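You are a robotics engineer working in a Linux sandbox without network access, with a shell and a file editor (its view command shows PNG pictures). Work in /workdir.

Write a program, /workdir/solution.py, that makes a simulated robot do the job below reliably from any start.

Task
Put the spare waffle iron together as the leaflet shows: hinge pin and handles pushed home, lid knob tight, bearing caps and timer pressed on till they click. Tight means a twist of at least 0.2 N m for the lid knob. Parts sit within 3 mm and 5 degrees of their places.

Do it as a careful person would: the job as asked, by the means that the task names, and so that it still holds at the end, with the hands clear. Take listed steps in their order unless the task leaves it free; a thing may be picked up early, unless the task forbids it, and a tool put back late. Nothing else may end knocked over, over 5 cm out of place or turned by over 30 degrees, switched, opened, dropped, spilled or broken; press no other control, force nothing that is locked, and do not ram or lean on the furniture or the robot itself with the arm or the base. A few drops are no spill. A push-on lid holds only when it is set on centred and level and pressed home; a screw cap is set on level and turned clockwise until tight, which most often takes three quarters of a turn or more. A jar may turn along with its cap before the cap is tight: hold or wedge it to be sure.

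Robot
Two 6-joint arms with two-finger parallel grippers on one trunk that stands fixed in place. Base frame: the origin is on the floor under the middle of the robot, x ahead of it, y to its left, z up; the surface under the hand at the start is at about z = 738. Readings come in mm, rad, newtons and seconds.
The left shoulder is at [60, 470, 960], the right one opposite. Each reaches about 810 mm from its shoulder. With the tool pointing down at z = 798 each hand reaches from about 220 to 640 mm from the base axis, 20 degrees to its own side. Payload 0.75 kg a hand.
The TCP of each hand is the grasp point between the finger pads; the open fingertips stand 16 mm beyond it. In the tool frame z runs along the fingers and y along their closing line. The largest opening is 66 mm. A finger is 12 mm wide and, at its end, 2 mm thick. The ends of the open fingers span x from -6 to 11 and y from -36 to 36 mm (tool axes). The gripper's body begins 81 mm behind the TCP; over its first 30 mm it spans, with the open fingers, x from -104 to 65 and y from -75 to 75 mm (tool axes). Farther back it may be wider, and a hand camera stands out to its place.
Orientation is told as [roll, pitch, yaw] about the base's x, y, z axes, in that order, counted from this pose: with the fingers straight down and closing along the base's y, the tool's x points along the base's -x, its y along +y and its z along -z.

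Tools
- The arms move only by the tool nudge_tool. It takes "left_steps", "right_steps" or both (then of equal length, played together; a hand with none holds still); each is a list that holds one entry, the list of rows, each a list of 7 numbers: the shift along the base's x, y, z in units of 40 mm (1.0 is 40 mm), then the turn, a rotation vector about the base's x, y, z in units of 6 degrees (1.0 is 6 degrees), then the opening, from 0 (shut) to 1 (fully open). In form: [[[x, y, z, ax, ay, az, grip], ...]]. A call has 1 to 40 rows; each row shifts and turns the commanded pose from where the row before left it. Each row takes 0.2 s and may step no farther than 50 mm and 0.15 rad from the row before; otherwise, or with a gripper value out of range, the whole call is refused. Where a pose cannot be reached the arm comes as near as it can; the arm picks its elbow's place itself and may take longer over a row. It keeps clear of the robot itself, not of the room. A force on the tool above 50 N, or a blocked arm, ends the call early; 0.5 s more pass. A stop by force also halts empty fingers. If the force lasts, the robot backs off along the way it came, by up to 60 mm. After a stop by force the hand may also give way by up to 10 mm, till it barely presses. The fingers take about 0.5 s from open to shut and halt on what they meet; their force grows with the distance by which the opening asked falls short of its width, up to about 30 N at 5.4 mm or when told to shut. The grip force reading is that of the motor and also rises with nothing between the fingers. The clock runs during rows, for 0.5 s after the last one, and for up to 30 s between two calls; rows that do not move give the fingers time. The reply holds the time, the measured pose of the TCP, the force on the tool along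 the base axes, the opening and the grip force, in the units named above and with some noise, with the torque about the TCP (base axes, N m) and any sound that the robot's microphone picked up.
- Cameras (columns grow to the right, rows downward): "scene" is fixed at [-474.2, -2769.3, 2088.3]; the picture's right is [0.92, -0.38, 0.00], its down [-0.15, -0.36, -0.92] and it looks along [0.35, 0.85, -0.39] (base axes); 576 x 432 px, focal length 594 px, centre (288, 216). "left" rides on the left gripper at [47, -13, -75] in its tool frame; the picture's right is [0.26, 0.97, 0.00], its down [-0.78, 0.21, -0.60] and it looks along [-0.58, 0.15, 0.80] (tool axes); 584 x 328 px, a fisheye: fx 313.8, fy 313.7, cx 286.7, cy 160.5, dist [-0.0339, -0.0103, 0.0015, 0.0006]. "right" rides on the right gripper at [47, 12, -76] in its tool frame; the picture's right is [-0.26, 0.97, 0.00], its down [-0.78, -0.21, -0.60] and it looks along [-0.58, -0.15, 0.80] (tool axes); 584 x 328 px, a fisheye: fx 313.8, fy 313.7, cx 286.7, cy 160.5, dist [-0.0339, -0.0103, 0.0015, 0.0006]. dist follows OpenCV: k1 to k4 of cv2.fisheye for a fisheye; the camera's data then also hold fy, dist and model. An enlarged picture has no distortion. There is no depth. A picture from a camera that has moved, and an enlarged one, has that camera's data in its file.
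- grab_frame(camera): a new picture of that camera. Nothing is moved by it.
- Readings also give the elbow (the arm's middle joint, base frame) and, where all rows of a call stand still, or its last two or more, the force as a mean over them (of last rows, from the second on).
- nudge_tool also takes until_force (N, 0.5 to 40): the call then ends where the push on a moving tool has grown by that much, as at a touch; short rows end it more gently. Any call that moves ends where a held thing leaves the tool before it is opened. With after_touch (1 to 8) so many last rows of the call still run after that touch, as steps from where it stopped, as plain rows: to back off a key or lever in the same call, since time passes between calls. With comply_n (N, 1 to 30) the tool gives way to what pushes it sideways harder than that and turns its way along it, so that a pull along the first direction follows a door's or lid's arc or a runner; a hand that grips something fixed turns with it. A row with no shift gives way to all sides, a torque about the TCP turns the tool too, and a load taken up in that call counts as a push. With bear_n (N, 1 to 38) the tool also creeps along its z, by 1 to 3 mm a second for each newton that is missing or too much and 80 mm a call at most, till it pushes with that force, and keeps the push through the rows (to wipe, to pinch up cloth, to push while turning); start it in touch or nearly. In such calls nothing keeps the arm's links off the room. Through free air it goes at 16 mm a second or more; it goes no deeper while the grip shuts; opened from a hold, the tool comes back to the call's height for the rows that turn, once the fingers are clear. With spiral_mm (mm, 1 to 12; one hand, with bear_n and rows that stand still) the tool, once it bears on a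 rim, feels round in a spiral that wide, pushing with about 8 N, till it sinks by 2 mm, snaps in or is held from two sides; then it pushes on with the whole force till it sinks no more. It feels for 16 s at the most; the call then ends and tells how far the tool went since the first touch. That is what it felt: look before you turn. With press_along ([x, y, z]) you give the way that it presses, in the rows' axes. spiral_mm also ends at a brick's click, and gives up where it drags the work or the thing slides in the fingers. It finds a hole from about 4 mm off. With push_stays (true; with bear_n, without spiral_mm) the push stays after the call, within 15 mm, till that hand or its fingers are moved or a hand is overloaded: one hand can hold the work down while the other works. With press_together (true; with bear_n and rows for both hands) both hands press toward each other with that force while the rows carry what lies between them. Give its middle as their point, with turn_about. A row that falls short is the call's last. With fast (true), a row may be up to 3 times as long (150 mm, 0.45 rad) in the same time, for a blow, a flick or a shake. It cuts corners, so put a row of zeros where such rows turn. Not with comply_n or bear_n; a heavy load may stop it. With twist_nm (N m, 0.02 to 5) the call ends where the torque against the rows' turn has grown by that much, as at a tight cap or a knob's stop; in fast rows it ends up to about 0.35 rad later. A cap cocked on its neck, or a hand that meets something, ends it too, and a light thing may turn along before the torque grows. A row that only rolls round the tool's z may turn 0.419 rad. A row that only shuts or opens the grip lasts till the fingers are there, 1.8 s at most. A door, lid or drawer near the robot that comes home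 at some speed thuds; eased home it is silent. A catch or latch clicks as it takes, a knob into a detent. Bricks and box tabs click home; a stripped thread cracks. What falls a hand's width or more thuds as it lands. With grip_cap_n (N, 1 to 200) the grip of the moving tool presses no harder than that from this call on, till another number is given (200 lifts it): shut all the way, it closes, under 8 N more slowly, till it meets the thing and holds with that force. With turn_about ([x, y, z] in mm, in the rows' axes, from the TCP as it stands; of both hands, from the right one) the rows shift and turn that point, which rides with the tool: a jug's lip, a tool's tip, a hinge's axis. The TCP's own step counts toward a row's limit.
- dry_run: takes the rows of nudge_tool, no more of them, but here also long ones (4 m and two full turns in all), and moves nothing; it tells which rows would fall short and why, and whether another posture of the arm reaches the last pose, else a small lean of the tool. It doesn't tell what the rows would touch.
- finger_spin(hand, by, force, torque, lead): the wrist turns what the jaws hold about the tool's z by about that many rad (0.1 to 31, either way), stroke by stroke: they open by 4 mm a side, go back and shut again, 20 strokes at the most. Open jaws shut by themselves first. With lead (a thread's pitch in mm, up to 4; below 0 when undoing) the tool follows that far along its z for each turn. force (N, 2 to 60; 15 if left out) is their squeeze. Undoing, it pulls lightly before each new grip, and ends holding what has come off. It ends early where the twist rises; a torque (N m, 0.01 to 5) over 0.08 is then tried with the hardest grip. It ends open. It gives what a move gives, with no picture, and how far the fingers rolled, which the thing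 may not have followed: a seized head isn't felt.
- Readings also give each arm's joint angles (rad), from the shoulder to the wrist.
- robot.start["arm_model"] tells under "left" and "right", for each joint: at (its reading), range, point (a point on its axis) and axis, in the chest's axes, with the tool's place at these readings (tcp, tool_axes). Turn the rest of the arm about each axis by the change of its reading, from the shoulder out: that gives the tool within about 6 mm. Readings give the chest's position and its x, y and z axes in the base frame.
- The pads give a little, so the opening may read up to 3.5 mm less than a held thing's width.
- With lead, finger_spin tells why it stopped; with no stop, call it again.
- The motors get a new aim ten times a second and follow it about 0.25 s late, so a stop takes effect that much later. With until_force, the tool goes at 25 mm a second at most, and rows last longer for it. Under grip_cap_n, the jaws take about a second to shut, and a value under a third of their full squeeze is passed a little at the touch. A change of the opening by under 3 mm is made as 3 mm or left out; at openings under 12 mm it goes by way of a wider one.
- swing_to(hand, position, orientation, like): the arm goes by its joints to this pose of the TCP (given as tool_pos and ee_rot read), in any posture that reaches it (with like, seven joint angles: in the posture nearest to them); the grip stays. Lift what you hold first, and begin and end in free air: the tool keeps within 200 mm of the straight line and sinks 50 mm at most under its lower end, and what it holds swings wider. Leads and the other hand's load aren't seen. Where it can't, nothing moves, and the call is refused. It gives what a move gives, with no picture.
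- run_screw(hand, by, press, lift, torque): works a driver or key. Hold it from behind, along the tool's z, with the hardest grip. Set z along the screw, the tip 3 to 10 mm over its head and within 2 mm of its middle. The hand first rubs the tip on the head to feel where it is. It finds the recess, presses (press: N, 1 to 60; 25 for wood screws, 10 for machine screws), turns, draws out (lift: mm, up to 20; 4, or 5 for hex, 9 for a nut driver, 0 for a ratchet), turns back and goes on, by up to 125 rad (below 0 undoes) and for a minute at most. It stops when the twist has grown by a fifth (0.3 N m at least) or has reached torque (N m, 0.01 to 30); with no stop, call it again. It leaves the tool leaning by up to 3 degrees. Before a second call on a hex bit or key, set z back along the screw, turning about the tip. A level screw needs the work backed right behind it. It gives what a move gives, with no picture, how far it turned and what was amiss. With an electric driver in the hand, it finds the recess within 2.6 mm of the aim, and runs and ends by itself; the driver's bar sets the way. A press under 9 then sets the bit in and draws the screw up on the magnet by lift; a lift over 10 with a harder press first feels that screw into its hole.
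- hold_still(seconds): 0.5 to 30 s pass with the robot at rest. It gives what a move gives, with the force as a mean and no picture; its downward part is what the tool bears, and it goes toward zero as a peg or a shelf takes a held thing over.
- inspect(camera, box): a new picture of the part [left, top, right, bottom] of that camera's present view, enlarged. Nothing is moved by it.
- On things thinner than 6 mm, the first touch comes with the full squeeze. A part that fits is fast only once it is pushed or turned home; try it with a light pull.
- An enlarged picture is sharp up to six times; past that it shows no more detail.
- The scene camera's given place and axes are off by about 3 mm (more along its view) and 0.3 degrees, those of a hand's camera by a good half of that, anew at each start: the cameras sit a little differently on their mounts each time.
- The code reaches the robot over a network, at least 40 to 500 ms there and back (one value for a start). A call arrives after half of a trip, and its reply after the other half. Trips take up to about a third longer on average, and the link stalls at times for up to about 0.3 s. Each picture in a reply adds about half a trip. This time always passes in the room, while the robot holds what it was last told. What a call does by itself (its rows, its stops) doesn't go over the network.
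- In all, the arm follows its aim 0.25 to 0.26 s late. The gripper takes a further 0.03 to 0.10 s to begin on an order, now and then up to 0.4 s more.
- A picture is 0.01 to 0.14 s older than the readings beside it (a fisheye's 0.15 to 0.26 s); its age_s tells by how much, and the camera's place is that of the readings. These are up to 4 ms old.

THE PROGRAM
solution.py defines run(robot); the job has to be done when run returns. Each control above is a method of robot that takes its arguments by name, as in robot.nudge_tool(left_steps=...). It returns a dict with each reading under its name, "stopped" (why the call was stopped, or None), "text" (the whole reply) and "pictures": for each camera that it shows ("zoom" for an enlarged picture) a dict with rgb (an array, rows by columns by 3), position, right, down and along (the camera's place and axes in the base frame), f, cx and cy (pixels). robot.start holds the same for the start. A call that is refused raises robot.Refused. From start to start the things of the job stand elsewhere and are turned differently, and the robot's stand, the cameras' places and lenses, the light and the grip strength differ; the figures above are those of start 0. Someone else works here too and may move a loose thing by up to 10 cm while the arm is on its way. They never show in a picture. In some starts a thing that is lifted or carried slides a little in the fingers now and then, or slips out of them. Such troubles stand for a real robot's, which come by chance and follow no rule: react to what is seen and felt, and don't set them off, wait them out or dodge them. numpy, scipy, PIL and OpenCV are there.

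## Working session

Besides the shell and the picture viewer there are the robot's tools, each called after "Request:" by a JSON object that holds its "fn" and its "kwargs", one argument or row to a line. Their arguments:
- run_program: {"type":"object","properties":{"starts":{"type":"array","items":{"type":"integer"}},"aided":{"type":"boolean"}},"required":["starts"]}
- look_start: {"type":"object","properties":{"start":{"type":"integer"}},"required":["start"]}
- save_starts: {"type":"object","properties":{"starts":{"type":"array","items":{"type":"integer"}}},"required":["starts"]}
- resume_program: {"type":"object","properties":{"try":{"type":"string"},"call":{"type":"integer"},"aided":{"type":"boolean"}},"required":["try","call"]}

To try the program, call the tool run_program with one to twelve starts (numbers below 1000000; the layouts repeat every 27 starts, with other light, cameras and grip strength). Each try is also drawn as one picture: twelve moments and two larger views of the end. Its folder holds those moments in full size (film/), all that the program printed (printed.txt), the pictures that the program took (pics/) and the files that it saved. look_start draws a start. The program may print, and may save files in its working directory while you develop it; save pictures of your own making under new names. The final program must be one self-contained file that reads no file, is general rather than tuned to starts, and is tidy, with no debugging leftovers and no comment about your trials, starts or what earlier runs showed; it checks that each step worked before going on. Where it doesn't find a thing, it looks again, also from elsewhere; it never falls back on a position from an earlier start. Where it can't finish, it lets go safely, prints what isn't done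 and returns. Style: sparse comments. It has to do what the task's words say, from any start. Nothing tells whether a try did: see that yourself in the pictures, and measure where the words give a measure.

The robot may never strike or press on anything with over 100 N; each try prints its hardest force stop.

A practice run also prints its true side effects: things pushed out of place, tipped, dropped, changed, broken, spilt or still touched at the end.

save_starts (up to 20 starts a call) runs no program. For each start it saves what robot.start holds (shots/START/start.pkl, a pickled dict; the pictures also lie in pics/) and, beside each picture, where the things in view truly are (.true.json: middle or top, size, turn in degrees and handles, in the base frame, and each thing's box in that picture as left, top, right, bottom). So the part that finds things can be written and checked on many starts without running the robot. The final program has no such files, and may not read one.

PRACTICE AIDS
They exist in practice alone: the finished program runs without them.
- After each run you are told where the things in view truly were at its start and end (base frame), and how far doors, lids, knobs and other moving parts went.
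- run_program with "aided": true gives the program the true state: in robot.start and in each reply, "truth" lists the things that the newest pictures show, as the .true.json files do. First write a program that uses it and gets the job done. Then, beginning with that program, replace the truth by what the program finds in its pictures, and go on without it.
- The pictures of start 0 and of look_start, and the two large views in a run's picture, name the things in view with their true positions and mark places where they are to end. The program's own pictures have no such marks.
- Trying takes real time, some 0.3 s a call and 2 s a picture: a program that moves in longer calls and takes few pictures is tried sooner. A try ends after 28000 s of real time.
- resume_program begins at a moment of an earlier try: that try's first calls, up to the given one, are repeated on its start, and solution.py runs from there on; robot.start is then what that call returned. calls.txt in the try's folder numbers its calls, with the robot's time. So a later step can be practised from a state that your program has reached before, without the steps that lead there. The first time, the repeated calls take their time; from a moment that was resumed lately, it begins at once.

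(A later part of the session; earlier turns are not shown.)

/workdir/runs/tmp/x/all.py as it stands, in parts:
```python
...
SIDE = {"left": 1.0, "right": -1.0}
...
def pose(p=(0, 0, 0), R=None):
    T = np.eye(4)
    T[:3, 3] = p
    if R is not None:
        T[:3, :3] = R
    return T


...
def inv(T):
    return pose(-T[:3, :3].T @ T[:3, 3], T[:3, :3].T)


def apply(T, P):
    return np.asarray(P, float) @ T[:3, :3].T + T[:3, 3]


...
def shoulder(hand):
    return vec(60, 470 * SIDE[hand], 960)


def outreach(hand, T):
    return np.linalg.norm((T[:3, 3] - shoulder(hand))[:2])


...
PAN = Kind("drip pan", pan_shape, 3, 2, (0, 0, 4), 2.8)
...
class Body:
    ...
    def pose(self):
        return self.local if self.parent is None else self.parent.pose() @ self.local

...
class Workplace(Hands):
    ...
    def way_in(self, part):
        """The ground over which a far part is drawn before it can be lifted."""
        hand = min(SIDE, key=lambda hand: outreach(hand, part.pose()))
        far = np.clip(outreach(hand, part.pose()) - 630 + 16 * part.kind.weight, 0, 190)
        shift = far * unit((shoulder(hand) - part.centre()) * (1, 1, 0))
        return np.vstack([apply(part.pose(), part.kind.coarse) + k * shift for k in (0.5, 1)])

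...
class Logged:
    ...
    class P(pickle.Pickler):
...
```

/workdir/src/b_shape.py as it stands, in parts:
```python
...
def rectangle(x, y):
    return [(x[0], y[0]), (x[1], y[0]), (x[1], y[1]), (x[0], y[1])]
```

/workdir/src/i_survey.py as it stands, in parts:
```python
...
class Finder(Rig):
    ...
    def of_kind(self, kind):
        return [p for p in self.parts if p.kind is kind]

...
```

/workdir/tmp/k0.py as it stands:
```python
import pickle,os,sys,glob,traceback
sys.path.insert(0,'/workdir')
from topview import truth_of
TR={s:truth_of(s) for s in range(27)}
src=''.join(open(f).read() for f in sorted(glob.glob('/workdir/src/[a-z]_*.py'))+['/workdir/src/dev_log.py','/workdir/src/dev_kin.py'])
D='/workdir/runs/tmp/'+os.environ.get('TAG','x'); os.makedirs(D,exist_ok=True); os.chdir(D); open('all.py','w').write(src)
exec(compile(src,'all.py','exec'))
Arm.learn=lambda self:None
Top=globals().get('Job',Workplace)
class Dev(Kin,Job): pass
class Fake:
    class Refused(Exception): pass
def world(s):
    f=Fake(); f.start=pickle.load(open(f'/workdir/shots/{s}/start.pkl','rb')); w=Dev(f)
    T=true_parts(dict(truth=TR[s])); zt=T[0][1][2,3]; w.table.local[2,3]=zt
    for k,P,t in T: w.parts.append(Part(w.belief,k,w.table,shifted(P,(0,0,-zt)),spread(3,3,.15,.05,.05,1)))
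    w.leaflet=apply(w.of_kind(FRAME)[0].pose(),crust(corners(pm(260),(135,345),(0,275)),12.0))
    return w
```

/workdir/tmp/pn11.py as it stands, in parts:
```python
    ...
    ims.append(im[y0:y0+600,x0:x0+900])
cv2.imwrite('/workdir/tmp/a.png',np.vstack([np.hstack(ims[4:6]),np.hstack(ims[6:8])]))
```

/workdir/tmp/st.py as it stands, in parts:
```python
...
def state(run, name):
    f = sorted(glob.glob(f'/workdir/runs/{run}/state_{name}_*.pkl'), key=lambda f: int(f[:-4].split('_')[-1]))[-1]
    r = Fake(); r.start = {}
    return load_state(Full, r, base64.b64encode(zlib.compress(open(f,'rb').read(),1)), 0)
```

```bash
cd /workdir && cat tmp/ld.py && cat tmp/st.py && cat mk.sh && cat mkfinal.py && cat exp14.py && cat exp19.py
```

```text
exec(open('/workdir/tmp/st.py').read())
import os
runs=sorted(os.path.basename(os.path.dirname(d)) for p in ('049','051','053','054') for d in glob.glob(f'/workdir/runs/{p}_start*/state_table*'))
for run in runs:
    w=state(run,'table'); d=w.from_lanes(w.footprint(LID,w.lid.local)).min()
    o={k.name:round(w.from_lanes(w.footprint(k,w.of_kind(k)[0].local)).min()) for k in (PAN,EARED)}
    if d<30 or len(w.housing_places())<15: print(run,'lid from lane %.1f'%d,o,'places',len(w.lid_places()),'housing',len(w.housing_places()),'stops',w.stops[1].round(),'work',apply(w.axes,(*w.stops[1],0)).round(),w.low.round(),w.high.round())
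exec(open('/workdir/tmp/k0.py').read())
import io, base64, zlib
def state(run, name):
    f = sorted(glob.glob(f'/workdir/runs/{run}/state_{name}_*.pkl'), key=lambda f: int(f[:-4].split('_')[-1]))[-1]
    r = Fake(); r.start = {}
    return load_state(Full, r, base64.b64encode(zlib.compress(open(f,'rb').read(),1)), 0)
#!/bin/bash
# usage: mk.sh extra files...
cat src/[a-z]_*.py "$@" > solution.py && python -m py_compile solution.py && wc -l solution.py
import glob, re
s = "".join(open(f).read() for f in sorted(glob.glob("src/[a-z]_*.py")))
hooks = "record|advanced|report|noted|noted_end|troubled"
s = re.sub(r"    def (%s)\(self[^\n]*\):\n        pass\n\n" % hooks, "", s)
s = s.replace("return self.report(seat)", "return")
s = re.sub(r"^ +self\.(%s)\([^\n]*\)\n" % hooks, "", s, flags=re.M)
s = re.sub(r"    def project\(self.*?\n\n", "", s, count=1, flags=re.S)
s = re.sub(r"\n    def on_level\(self.*?\n\n", "\n", s, count=1, flags=re.S)
assert not re.search(r"\b(%s)\(" % hooks, s)
open("solution.py", "w").write(s)
compile(s, "solution.py", "exec")
print(s.count("\n"), "lines; longest", max(map(len, s.split("\n"))))

def run(robot):
    w = Full(Spy(robot)); w.moves = []
    full_run(w, w.work)

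class Early(Full):
    def assemble(self, steps):
        super().assemble(steps[:1])
        save_state(self, 'pan')
    def check_over(self, steps):
        pass
    def send(self, plans, **how):
        r = super().send(plans, **how)
        if not r:
            for arm in plans: say('   STOP q', arm.q.round(2), 'at', show(arm.pose()), 'f', arm.force)
        return r
def run(robot):
    w = Early(Spy(robot)); w.moves = []
    full_run(w, w.work)
```

```bash
cd /workdir && cat src/m_job.py
```

```text
# ---------------------------------------------------------------- the leaflet's steps

ORDER = (PAN, BLOCK, BLOCK, HOUSING, CAP, CAP, HANDLE, EARED, BOSSED, LID, PIN, KNOB, TIMER, HANDLE)
ROLL, TIGHT, TIGHT_AT_LEAST = 2.6, 0.5, 0.36
CAP_PRESSES = presses_on((0, 0, 36.2), EY, 26) + presses_on((0, 0, 36.2), EX, 16)
TIMER_PRESSES = presses_on((0, 0, 19.5), EX, 30)
PIN_PLAY = seen_from(pose(10 * EZ), spread(0.5, 2.0, 0.6, 1.5, 8, 1.0))


class Job(Pair):
    done = 0

    def steps(self):
        frame, housing, lid = self.frame, self.housing, self.lid
        handle = lambda base, z: Seat(HANDLE, base, flat(221, 0, z), 66, -EX, (-37, 0, 10))
        return [(self.fit_pan, Seat(PAN, frame, flat(0, 0, 17.8), 5)),
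                *[(self.fit_block, Seat(BLOCK, frame, flat(x, 0, 92), 12)) for x in (-150, 150)],
                (self.fit_housing, Seat(HOUSING, frame, flat(1, 0, 106), 12)),
                *[(self.fit_clip, Seat(CAP, frame, flat(x, 0, 104), 28, short=4)) for x in (-150, 150)],
                (self.fit_handle, handle(housing, 10)),
                (self.fit_eared, Seat(EARED, housing, flat(0, 0, 4), 22, short=7)),
                (self.fit_bossed, Seat(BOSSED, housing, flat(0, 0, 23), 6)),
                (self.fit_lid, Seat(LID, housing, flat(0, 0, 30), 15, mouth=(-116, 0, -8))),
                (self.fit_pin, Seat(PIN, housing, flat(-116, -13, 30), 60, EY, (0, 45, 10))),
                (self.fit_knob, Seat(KNOB, lid, flat(0, 0, 35), 15.6, short=5)),
                (self.fit_clip, Seat(TIMER, lid, flat(57.75, 0, 36), 11, short=4.3)),
                (self.fit_handle, handle(lid, 12))]

    def plug_in(self, seat, arms, grips=None):
        self.install(seat, arms, lambda arm: self.enter(arm, seat) and self.slide_in(arm, seat), grips)

    def lay_on(self, seat, arms, within):
        def go_in(arm):
            self.advance(arm, lambda: seat.tool(), -EZ, 5.0, 2.0, step=3.0)
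            self.true_up(arm, seat, within)
            return seat.out() < 4
        self.install(seat, arms, go_in)

    def insist(self, seat, *limits):
        if not self.sits(seat, *limits):
            seat.part.fitted = False
            raise Trouble(f"the {seat.kind.name} does not sit in its place")

    def fit_pan(self, seat):
        """The pan may come to lie on the fence, so it is measured afresh from above, where all of its rim shows."""
        self.lay_on(seat, [self.right], 1.2)
        self.look_over(self.right, seat.part)
        seat.part.put(seat.base, seat.local, spread(4, 4, 0.2, 0.1, 0.1, 2))
        view = self.picture(self.right, seat.part.centre(), PAN.field)
        if not (self.measure_work(view, seat.part) and self.measure(view, seat.part)):
            raise self.lose(seat.part)
        seat.part.loosen(spread(0.7, 0.7, 1.5, 0.7, 0.7, 0.3))
        self.review(seat)
        self.insist(seat, 1.5, 2.5 + 0.15 * self.tries, 1.8)

    def fit_block(self, seat):
        self.plug_in(seat, self.arms[::-1])
        self.insist(seat, 2.5)

    def fit_housing(self, seat):
        if not seat.part.fitted:
            self.stage_housing(seat)
            self.bring_by_both(seat, self.left)
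            self.release_by_both(seat.part, seat.base, seat.local)
        self.review(seat)
        self.insist(seat, 2.5)

    def fit_clip(self, seat):
        clicks = self.clicks
        self.plug_in(seat, self.arms[::-1])
        self.insist(seat, seat.short + 2.8)
        self.press(self.arms, seat, CAP_PRESSES if seat.kind is CAP else TIMER_PRESSES, 38.0)
        if self.clicks == clicks:
            self.review(seat)
            self.insist(seat, 4, 2.5, 5)
            if not (self.tries and self.holds_fast(seat)):
                raise Trouble(f"the {seat.kind.name} has not clicked")

    def push_home(self, seat, face):
        for _ in range(2):
            if seat.out() > 1.0:
                self.poke(self.right, seat, face)
        if not self.sits(seat, 1.8, 4, 45):
            raise Trouble(f"the {seat.kind.name} is not home")

    def fit_handle(self, seat):
        go_in = lambda arm: self.enter(arm, seat) and (self.slide_in(arm, seat, 2) or seat.out() < 25)
        self.install(seat, [self.right], go_in, [g for g in every_grip(HANDLE) if g.T[0, 0] > 0])
        self.push_home(seat, vec(37, 0, 12))

    def fit_eared(self, seat):
        """Both hands bring the grid into the housing; then the right one sways its ears into the notches."""
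        part, arm = seat.part, self.right
        if not part.fitted:
            self.stage_eared(seat)
            self.bring_by_both(seat, arm)
            self.leave(self.left)
            try:
                self.sway_in(arm, seat)
            finally:
                self.release_by_both(part, seat.base, seat.local)
        self.review(seat)
        self.insist(seat, 2.0, 2.8, 1.8)

    def sway_in(self, arm, seat):
        part, held = seat.part, inv(seat.part.local)
        ear = apply(held, PAD)
        arm.borne /= 2
        for k in range(4):
            self.advance(arm, lambda: seat.pose() @ held, -EZ, 4.0, 2.0, step=3.0)
            self.study(arm, seat, 1.5)
            self.report(seat)
            if seat.holds(1.8, 4, 1.8):
                return self.true_up(arm, seat, 1.3)
            self.play(arm, [seat.pose(-1) @ pose(ear + 2.5 * np.sin(a / 3) * EX, rz((1.5 + k) * DEG * np.sin(a)))
                            @ pose(-ear) @ held for a in np.arange(1, 37) * np.pi / 6], -2 * EZ)

    def reach_across(self, arm, seat):
        """The arm cannot raise the grid so far out: it lifts it near the shoulder, then goes only outward and down."""
        part, bearing = seat.part, lambda v: np.arctan2(v[1], v[0])
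        grips = [Grip(26 * EZ, -u, rot(u * lean * DEG) @ -EZ, 22, abs(lean - 30 + 3 * self.tries) / 15, play=10)
                 for u in around(15) for lean in (20, 30, 40, 50)]
        self.rest(self.other(arm))
        self.take(arm, part, self.handiest([arm], part, grips)[1])
        outward = unit((seat.pose()[:3, 3] - shoulder(arm.hand)) * (1, 1, 0))
        seat.local = seat.local @ flat(0, 0, 0, bearing(outward) - bearing(seat.tool()[:3, 2]))

        def at(short, out, tip):
            edge, tipped = seat.pose(6)[:3, 3] - 87 * outward, rot(tip * np.cross(outward, EZ))
            return pose(edge + out * EZ - short * outward, tipped) @ shifted(seat.tool(), -edge)

        down = lambda tip: shifted(at(2, 0, tip), apply(at(2, 0, 0), PAD) - apply(at(2, 0, tip), PAD))
        bent = lambda T: arm.joints(T) is not None and arm.joints(T)[2] > 0.8
        tip = next((a for a in np.arange(0, 31, 2) * DEG if bent(at(14, 45, a)) and bent(down(a))), None)
        near = next((T for T in (at(short, 65, 0) for short in range(14, 300, 10))
                     if bent(T) and arm.effort(arm.joints(T), arm.borne) < EASE - 0.3), None)
        if tip is None or near is None:
            raise Trouble(f"the {arm.hand} hand does not reach")
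        self.travel(arm, near)
        self.glide(arm, at(14, 45, tip), 12)
        arm.touching = seat.base
        try:
            self.watch(self.other(arm), seat.spot())
            self.study(arm, seat, 1.0)
        finally:
            self.glide(arm, at(4, 8, tip), 4)
            self.advance(arm, lambda: at(3, 0, tip), -EZ, 3.0, step=3.0)
            self.advance(arm, lambda: down(tip), unit((down(tip) - at(2, 9, tip))[:3, 3]), 6.0, 2.0, step=3.0)
            self.release(arm, seat)

    def nudge(self, arm, seat, within):
        """Slides a part that lies loose on its seat to the middle of it."""
        part = seat.part
        _, grip = self.handiest([arm], part, every_grip(part.kind))
        self.reach_for(arm, part, grip)
        self.grasp(arm, part, grip)
        part.fitted, arm.borne, arm.borne_at = False, part.kind.weight, PAD
        try:
            self.watch(self.other(arm), seat.spot())
            self.true_up(arm, seat, within)
        finally:
            self.release(arm, seat)

    def fit_bossed(self, seat):
        if seat.part.parent is self.table and seat.part.centre()[1] > 0:
            self.reach_across(self.left, seat)
        else:
            self.lay_on(seat, [self.right], 1.0)
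        for within in (1.0, 1.6):
            if not seat.holds(1.8, within, 2.5):
                self.nudge(self.right, seat, 0.9)
        self.insist(seat, 1.8, 2.5, 2.5)

    def fit_lid(self, seat):
        """The lid goes over the grid's stud first, then its knuckle is swayed in between the lugs."""
        x, y = apply(inv(self.housing.pose()), self.of_kind(BOSSED)[0].pose()[:3, 3])[:2]
        stud = Seat(LID, self.housing, flat(x, y, 30, y / 116), 25, mouth=seat.mouth, short=19, over=55)
        stud.part = self.lid

        def go_in(arm):
            if not self.enter(arm, stud):
                return False
            self.play(arm, [stud.pose(19 - k / 4) @ flat(0, 0, 0, 2.5 * DEG * np.sin(k * np.pi / 4))
                            @ inv(self.lid.local) for k in range(1, 37)])
            self.study(arm, seat, 2.0)
            self.report(seat)
            if apply(inv(seat.pose()) @ self.lid.pose(), (-116, 0, 0))[2] > 15:
                return False
            self.advance(arm, lambda: seat.tool(), -EZ, 6.0, 2.0, step=3.0)
            self.true_up(arm, seat, 0.9, (48, 0, 0))
            return seat.out() < 3
        self.install(stud, [self.right], go_in, [g for g in every_grip(LID) if g.T[0, 0] > 0])
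        self.report(seat)
        self.insist(seat, 2.0, 4.0, 3)

    def fit_pin(self, seat):
        self.plug_in(seat, [self.right], [g for g in every_grip(PIN) if g.T[1, 0] < 0])
        self.push_home(seat, vec(0, -45, 10))

    def pin_roll(self, seat):
        """The pin rolls freely in its bore; measures how far its square head is from level."""
        pin = seat.part
        self.look_over(self.right, pin)
        self.unsettle()
        view = self.picture(self.right, pin.centre(), PIN.field)
        self.measure_work(view, pin)

        def try_roll(angle):
            pin.put(seat.base, seat.local @ pose(10 * EZ, ry(angle)) @ pose(-10 * EZ), PIN_PLAY)
            return self.expect(view, pin).best(self.belief.dice).worth()

        try_roll(max(np.arange(-40, 41, 10) * DEG, key=try_roll))
        self.review(seat)
        return wrap(rotvec((inv(seat.pose()) @ pin.pose())[:3, :3])[1], np.pi / 2)

    def level_pin(self, seat):
        """Two fingertips lay the head level; a head that stands on edge is first stroked down at one side."""
        for _ in range(6):
            roll = self.pin_roll(seat)
            if abs(roll) > 2.5 * DEG:
                seat.part.put(seat.base, seat.local, spread(0.3, 0.3, 0.3, 0.3, 0.3, 0.3))
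                self.press([self.right], seat, presses_on((0, -28, 20), EX, 6) if abs(roll) < 25 * DEG
                           else presses_on((np.sign(roll) * 3.8, -34, 6), EX, 30), 2.0)
            elif seat.out() > 1.3:
                self.poke(self.right, seat, vec(0, -45, 10))
            else:
                return
        raise Trouble("the hinge pin does not lie home and level")

    def roll(self, arm, q, start, end, step=0.14, **how):
        """Turns the wrist alone; the other joints stay at q."""
        angles = np.linspace(start, end, int(abs(end - start) / step) + 2)[1:]
        return self.send({arm: arm.rows([np.r_[q[:5], a] for a in angles]) + arm.still(2)}, **how)

    def stroke(self, arm, seat, sense):
        """Grips the knob and turns it once as far as the wrist goes; True if it has become tight."""
        self.set_grip(arm, 44)
        self.roll(arm, arm.q, arm.q[5], -sense * ROLL)
        axis = lambda: apply(seat.pose(), (0, 0, 14)) + seat.aside()
        self.settle(arm, lambda: pose(axis() + PAD[2] * EZ, rz(yaw_of(arm.pose() @ pose(R=DOWN))) @ DOWN), 0.7, 3)
        q = arm.q
        self.set_grip(arm, 0)
        if arm.width < 22:
            raise Trouble("the fingers missed the lid knob")
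        if self.roll(arm, q, q[5], sense * ROLL, **({"twist_nm": 0.25} if sense > 0 else {})):
            return False
        twists = [0.0]
        for aim in np.arange(arm.q[5], min(arm.q[5] + 0.8, ROLL + 0.35), 3 * DEG):
            self.roll(arm, q, aim, aim + 3 * DEG, 0.03)
            twists.append(abs(self.reply[arm.hand + "_moment"][2]))
            if min(twists[-2:]) > TIGHT:
                break
        self.roll(arm, q, arm.q[5], arm.q[5])
        return np.mean(twists[-3:]) > TIGHT_AT_LEAST

    def turn_knob(self, seat, senses):
        """Makes strokes till the knob is tight; False if they run out first."""
        arm, knob, tight = self.right, seat.part, False
        _, grip = self.handiest([arm], knob, spin_grips())
        self.reach_for(arm, knob, grip)
        self.watch(self.left, knob.centre())
        for sense in senses:
            tight = self.stroke(arm, seat, sense)
            self.unsettle(0.5)
            knob.loosen(spread(0.5, 0.5, 1.5, 1, 1, 0.1))
            for view in self.pictures([self.left], knob.centre(), 200):
                self.measure_work(view)
            self.report(seat)
            if tight:
                break
        self.draw_back(arm, 46)
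        self.review(seat)
        return tight

    def fit_knob(self, seat):
        if not seat.part.fitted:
            stud = apply(inv(self.lid.pose()), self.of_kind(BOSSED)[0].pose()[:3, 3])
            seat.local = flat(*np.clip(stud[:2], -0.8, 0.8), 35)
            self.plug_in(seat, [self.right], spin_grips())
            self.insist(seat, 9)
        if not self.turn_knob(seat, [1] * 9):
            raise Trouble("the lid knob does not get tight")
        if not seat.holds(2.0):
            self.turn_knob(seat, [-1] * 3)
            raise Trouble("the lid knob binds before it is down")

    def centre_lid(self, seat, handle):
        """The lid can swing a little on its pin; its handle is brought over the middle of the frame."""
        arm, lid, stem = self.right, self.lid, vec(165, 0, 22)
        astray = lambda: apply(inv(self.frame.pose()), handle.centre())[1]
        for within in (1.0, 1.2, 1.5, 2.0, 2.5):
            _, grip = self.handiest([arm], lid, grips_at(stem, EY, 14.2, play=9))
            self.make_way(arm, lid.pose() @ grip.T @ pose(-55 * EZ))
            self.unsettle()
            for view in self.pictures(self.arms[::-1], apply(lid.pose(), stem), 300):
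                self.measure_work(view)
            self.report(seat)
            if abs(astray()) < within:
                return
            square = lid.local @ flat(-60, 0, 0, -astray() / 281) @ flat(60, 0, 0)
            self.reach_for(arm, lid, grip)
            self.set_grip(arm, 0)
            aside = apply(inv(self.housing.pose() @ square @ grip.T) @ arm.pose(), PAD)[1] * arm.pose()[:3, 1]
            goal = shifted(arm.pose(), -aside)
            self.advance(arm, lambda: goal, -unit(aside), 3.0, near=0.2, step=1.5)
            self.relax(arm)
            lid.put(self.housing, square, spread(0.7, 1.0, 0.3, 0.2, 0.2, 0.5))
            self.draw_back(arm, grip.opening)
        if not self.sits(seat, 2.0, 2.5, 1.5):
            raise Trouble("the lid does not lie square on the housing")

    def free_hands(self):
        for arm in self.arms:
            part = arm.held
            if part is not None and not arm.has_hold():
                arm.held, arm.borne = None, 0.0
                part.put(self.table, self.laid_like(part, UPRIGHT), np.zeros((6, 6)))
                self.lose(part)
                self.dropped.append(part.kind)
            if arm.held is None and arm.touching is not None:
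                self.relax(arm)
                self.draw_back(arm, arm.width + 16)
        for arm in self.arms:
            if arm.held is not None:
                self.put_back(arm)
            arm.grip = 1.0

    def attempt(self, action, most):
        for self.tries in range(most):
            try:
                if self.tries:
                    self.free_hands()
                if self.tries and self.frame.fitted:
                    self.find_work()
                if self.lost:
                    self.survey()
                return action()
            except Exception as trouble:
                self.troubled(trouble)
                if self.tries == most - 1 or isinstance(trouble, Missing):
                    raise
                print(f"Trying again: {trouble}.")

    def troubled(self, trouble):
        pass

    def do_step(self, step, seat):
        if seat.part is None or not seat.part.fitted:
            hand = min(SIDE, key=lambda hand: outreach(hand, seat.pose()))
            loose = [p for p in self.of_kind(seat.kind) if not p.fitted]
            seat.part = min(loose, key=lambda p: outreach(hand, p.pose()))
        part = seat.part
        if self.tries and part.kind in (PAN, BOSSED, LID) and part.parent is self.table:
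            self.clear_spot(self.way_in(part))
        if self.tries in (2, 4) and part.kind in LARGE and part.parent is self.table and min(
                outreach(hand, part.pose()) for hand in SIDE) > 700:
            self.draw_nearer(part)
        if self.tries in (2, 4) and part.kind in SMALL and part.parent is self.table:
            self.find_anew(part)
        try:
            step(seat)
        except Trouble:
            arm = part.parent
            if arm in self.arms and not arm.has_hold() and np.linalg.norm((seat.pose() - part.pose())[:2, 3]) < (
                    25 if seat.local_way[2] else seat.depth - 10):
                self.release(arm, seat)
            raise

    def recheck(self, step, seat):
        """Does a step again if its part has worked loose since."""
        if seat.part.fitted:
            self.look_over(min(self.arms, key=lambda arm: outreach(arm.hand, seat.pose())), seat.part)
            seat.part.loosen(spread(*0.3 + 1.5 * np.abs(seat.local_way), 1, 1, 1))
            self.review(seat)
        if not (seat.part.fitted and seat.holds(1.3, 3, 4)):
            self.do_step(step, seat)

    def recheck_pin(self, seat):
        if not seat.part.fitted:
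            self.do_step(self.fit_pin, seat)
        self.level_pin(seat)

    def assemble(self, steps):
        self.frame.fitted = True
        for step, seat in steps:
            self.attempt(lambda: self.do_step(step, seat), 6)
            self.done += 1

    def check_over(self, steps):
        for step, seat in steps:
            if seat.kind is HANDLE or self.pops and seat.kind in (CAP, TIMER):
                self.attempt(lambda: self.recheck(step, seat), 3)
        last = {seat.kind: seat for _, seat in steps}
        self.attempt(lambda: self.centre_lid(last[LID], last[HANDLE].part), 3)
        self.attempt(lambda: self.recheck_pin(last[PIN]), 2)

    def work(self):
        for arm in self.arms:
            self.rest(arm)
        for arm in self.arms[::-1]:
            self.calibrate_mount(arm)
            self.get_bearings(arm)
            self.rest(arm)
        self.survey()
        self.plan_table()
        self.attempt(self.prepare, 8)
        steps = self.steps()
        self.assemble(steps)
        self.check_over(steps)

    def stand_back(self):
        for action in (self.free_hands, self.free_hands, lambda: self.rest(self.left), lambda: self.rest(self.right)):
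            try:
                action()
            except Exception as trouble:
                print(f"While clearing the hands: {trouble}.")


def run(robot):
    job = Job(robot)
    try:
        job.work()
        print("The waffle iron is assembled.")
    except Exception as trouble:
        print(f"Stopped: {trouble}. Not done: {', '.join(k.name for k in ORDER[job.done:]) or 'the last check'}.")
    finally:
        job.stand_back()
```

```bash
cd /workdir && time python tmp/ld.py; ls runs/054_start40; tail -20 runs/054_start40/out.txt
```

```text
049_start20 lid from lane 0.0 {'drip pan': 150, 'eared grid': 74} places 178 housing 597 stops [  42. -253.] work [ 348. -130.    0.] [-633. -361.] [584. 209.]
049_start26 lid from lane 21.7 {'drip pan': 203, 'eared grid': 17} places 11 housing 79 stops [-113. -234.] work [ 417. -130.    0.] [-615. -340.] [637. 197.]
049_start34 lid from lane 5.6 {'drip pan': 177, 'eared grid': 20} places 48 housing 747 stops [  64. -251.] work [ 382. -130.    0.] [-601. -357.] [613. 228.]
049_start8 lid from lane 0.0 {'drip pan': 164, 'eared grid': 28} places 84 housing 522 stops [  23. -231.] work [ 379. -130.    0.] [-589. -337.] [565. 209.]
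051_start35 lid from lane 0.0 {'drip pan': 164, 'eared grid': 29} places 77 housing 534 stops [  24. -231.] work [ 376. -130.    0.] [-590. -337.] [565. 208.]
051_start36 lid from lane 0.0 {'drip pan': 158, 'eared grid': 85} places 97 housing 821 stops [  75. -233.] work [ 358. -130.    0.] [-650. -355.] [591. 248.]
051_start38 lid from lane 9.6 {'drip pan': 182, 'eared grid': 52} places 178 housing 408 stops [  51. -238.] work [ 352. -130.    0.] [-642. -349.] [604. 232.]
051_start40 lid from lane 12.5 {'drip pan': 123, 'eared grid': 64} places 0 housing 458 stops [ -70. -251.] work [ 390. -130.    0.] [-643. -357.] [557. 223.]
054_start26 lid from lane 21.9 {'drip pan': 203, 'eared grid': 17} places 19 housing 79 stops [-113. -234.] work [ 409. -130.    0.] [-616. -340.] [637. 198.]
054_start40 lid from lane 9.9 {'drip pan': 123, 'eared grid': 64} places 0 housing 421 stops [ -75. -250.] work [ 393. -130.    0.] [-643. -356.] [557. 224.]
calls.txt
film
film.png
moves.pkl
out.txt
pics
printed.txt
solution.py
state_table_100.pkl
v0006.jpg
v0008.jpg
v0010.jpg
v0012.jpg
v0014.jpg
v0016.jpg
v0019.jpg
v0021.jpg
v0023.jpg
v0025.jpg
v0027.jpg
v0029.jpg
v0032.jpg
v0033.jpg
v0034.jpg
v0035.jpg
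v0036.jpg
v0037.jpg
v0038.jpg
v0040.jpg
v0042.jpg
v0043.jpg
v0045.jpg
v0046.jpg
v0047.jpg
v0049.jpg
v0050.jpg
v0051.jpg
v0052.jpg
v0053.jpg
v0054.jpg
v0055.jpg
v0057.jpg
v0058.jpg
v0059.jpg
v0061.jpg
v0062.jpg
v0063.jpg
v0064.jpg
v0066.jpg
v0067.jpg
v0068.jpg
v0069.jpg
v0071.jpg
v0072.jpg
v0075.jpg
v0076.jpg
v0077.jpg
v0079.jpg
v0080.jpg
v0081.jpg
v0082.jpg
v0084.jpg
v0085.jpg
v0086.jpg
v0087.jpg
v0089.jpg
v0090.jpg
v0091.jpg
v0093.jpg
v0094.jpg
v0096.jpg
v0099.jpg
TROUBLE c100 Trouble('no room for the lid') | prepare move_large
Traceback (most recent call last):
  File "solution.py", line 3732, in full_run
    action(); say('FINISHED')
    ~~~~~~^^
  File "solution.py", line 3556, in work
    self.attempt(self.prepare, 8)
    ~~~~~~~~~~~~^^^^^^^^^^^^^^^^^
  File "solution.py", line 3716, in attempt
    return super().attempt(action, most)
           ~~~~~~~~~~~~~~~^^^^^^^^^^^^^^
  File "solution.py", line 3487, in attempt
    return action()
  File "solution.py", line 2526, in prepare
    self.move_large(self.lid, self.right, self.lid_places())
    ~~~~~~~~~~~~~~~^^^^^^^^^^^^^^^^^^^^^^^^^^^^^^^^^^^^^^^^^
  File "solution.py", line 2511, in move_large
    raise Trouble(f"no room for the {part.kind.name}")
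<run_path>.Trouble: no room for the lid
FAILED
real	0m12.099s
user	0m11.989s
sys	0m0.072s
```

```bash
cd /workdir && cat > tmp/lay.py <<'EOF'
exec(open('/workdir/tmp/st.py').read())
import sys
ims=[]
for run in sys.argv[1:]:
    w=state(run,'table')
    im=np.full((520,1000,3),255,np.uint8)
    px=lambda P:np.round(np.c_[(P[:,0]+700)*0.7,(300-P[:,1])*0.7]).astype(int)
    for lo,hi in w.lanes+[(w.low,w.high)]:
        a,b=px(np.array([lo,hi])); cv2.rectangle(im,tuple(map(int,a)),tuple(map(int,b)),(0,160,0),1)
    for p in w.parts:
        for u in px(apply(inv(w.axes)@p.local,p.kind.skin)): cv2.circle(im,tuple(map(int,u)),0,(0,0,0))
        u=px(apply(inv(w.axes)@p.local,np.zeros((1,3))))[0]; cv2.putText(im,p.kind.name[:8],tuple(map(int,u)),0,0.45,(0,0,255),1)
    for u in px(apply(inv(w.axes),w.way_in(w.of_kind(PAN)[0]))): cv2.circle(im,tuple(map(int,u)),0,(255,0,0))
    for u in px(apply(inv(w.axes),w.leaflet)): cv2.circle(im,tuple(map(int,u)),0,(255,0,255))
    for h in SIDE:
        u=px(apply(inv(w.axes),shoulder(h)[None]))[0]; print(h,apply(inv(w.axes),shoulder(h)).round(), 'pan outreach', round(outreach(h,w.of_kind(PAN)[0].pose())))
    ims.append(im)
cv2.imwrite('/workdir/tmp/a.png',np.vstack(ims))
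EOF
rm -f tmp/a.png; python tmp/lay.py 054_start40 054_start26
```

```text
left [-701. -531.  960.] pan outreach 1285
right [ 236. -611.  960.] pan outreach 728
left [-703. -600.  960.] pan outreach 1377
right [ 237. -573.  960.] pan outreach 692
```

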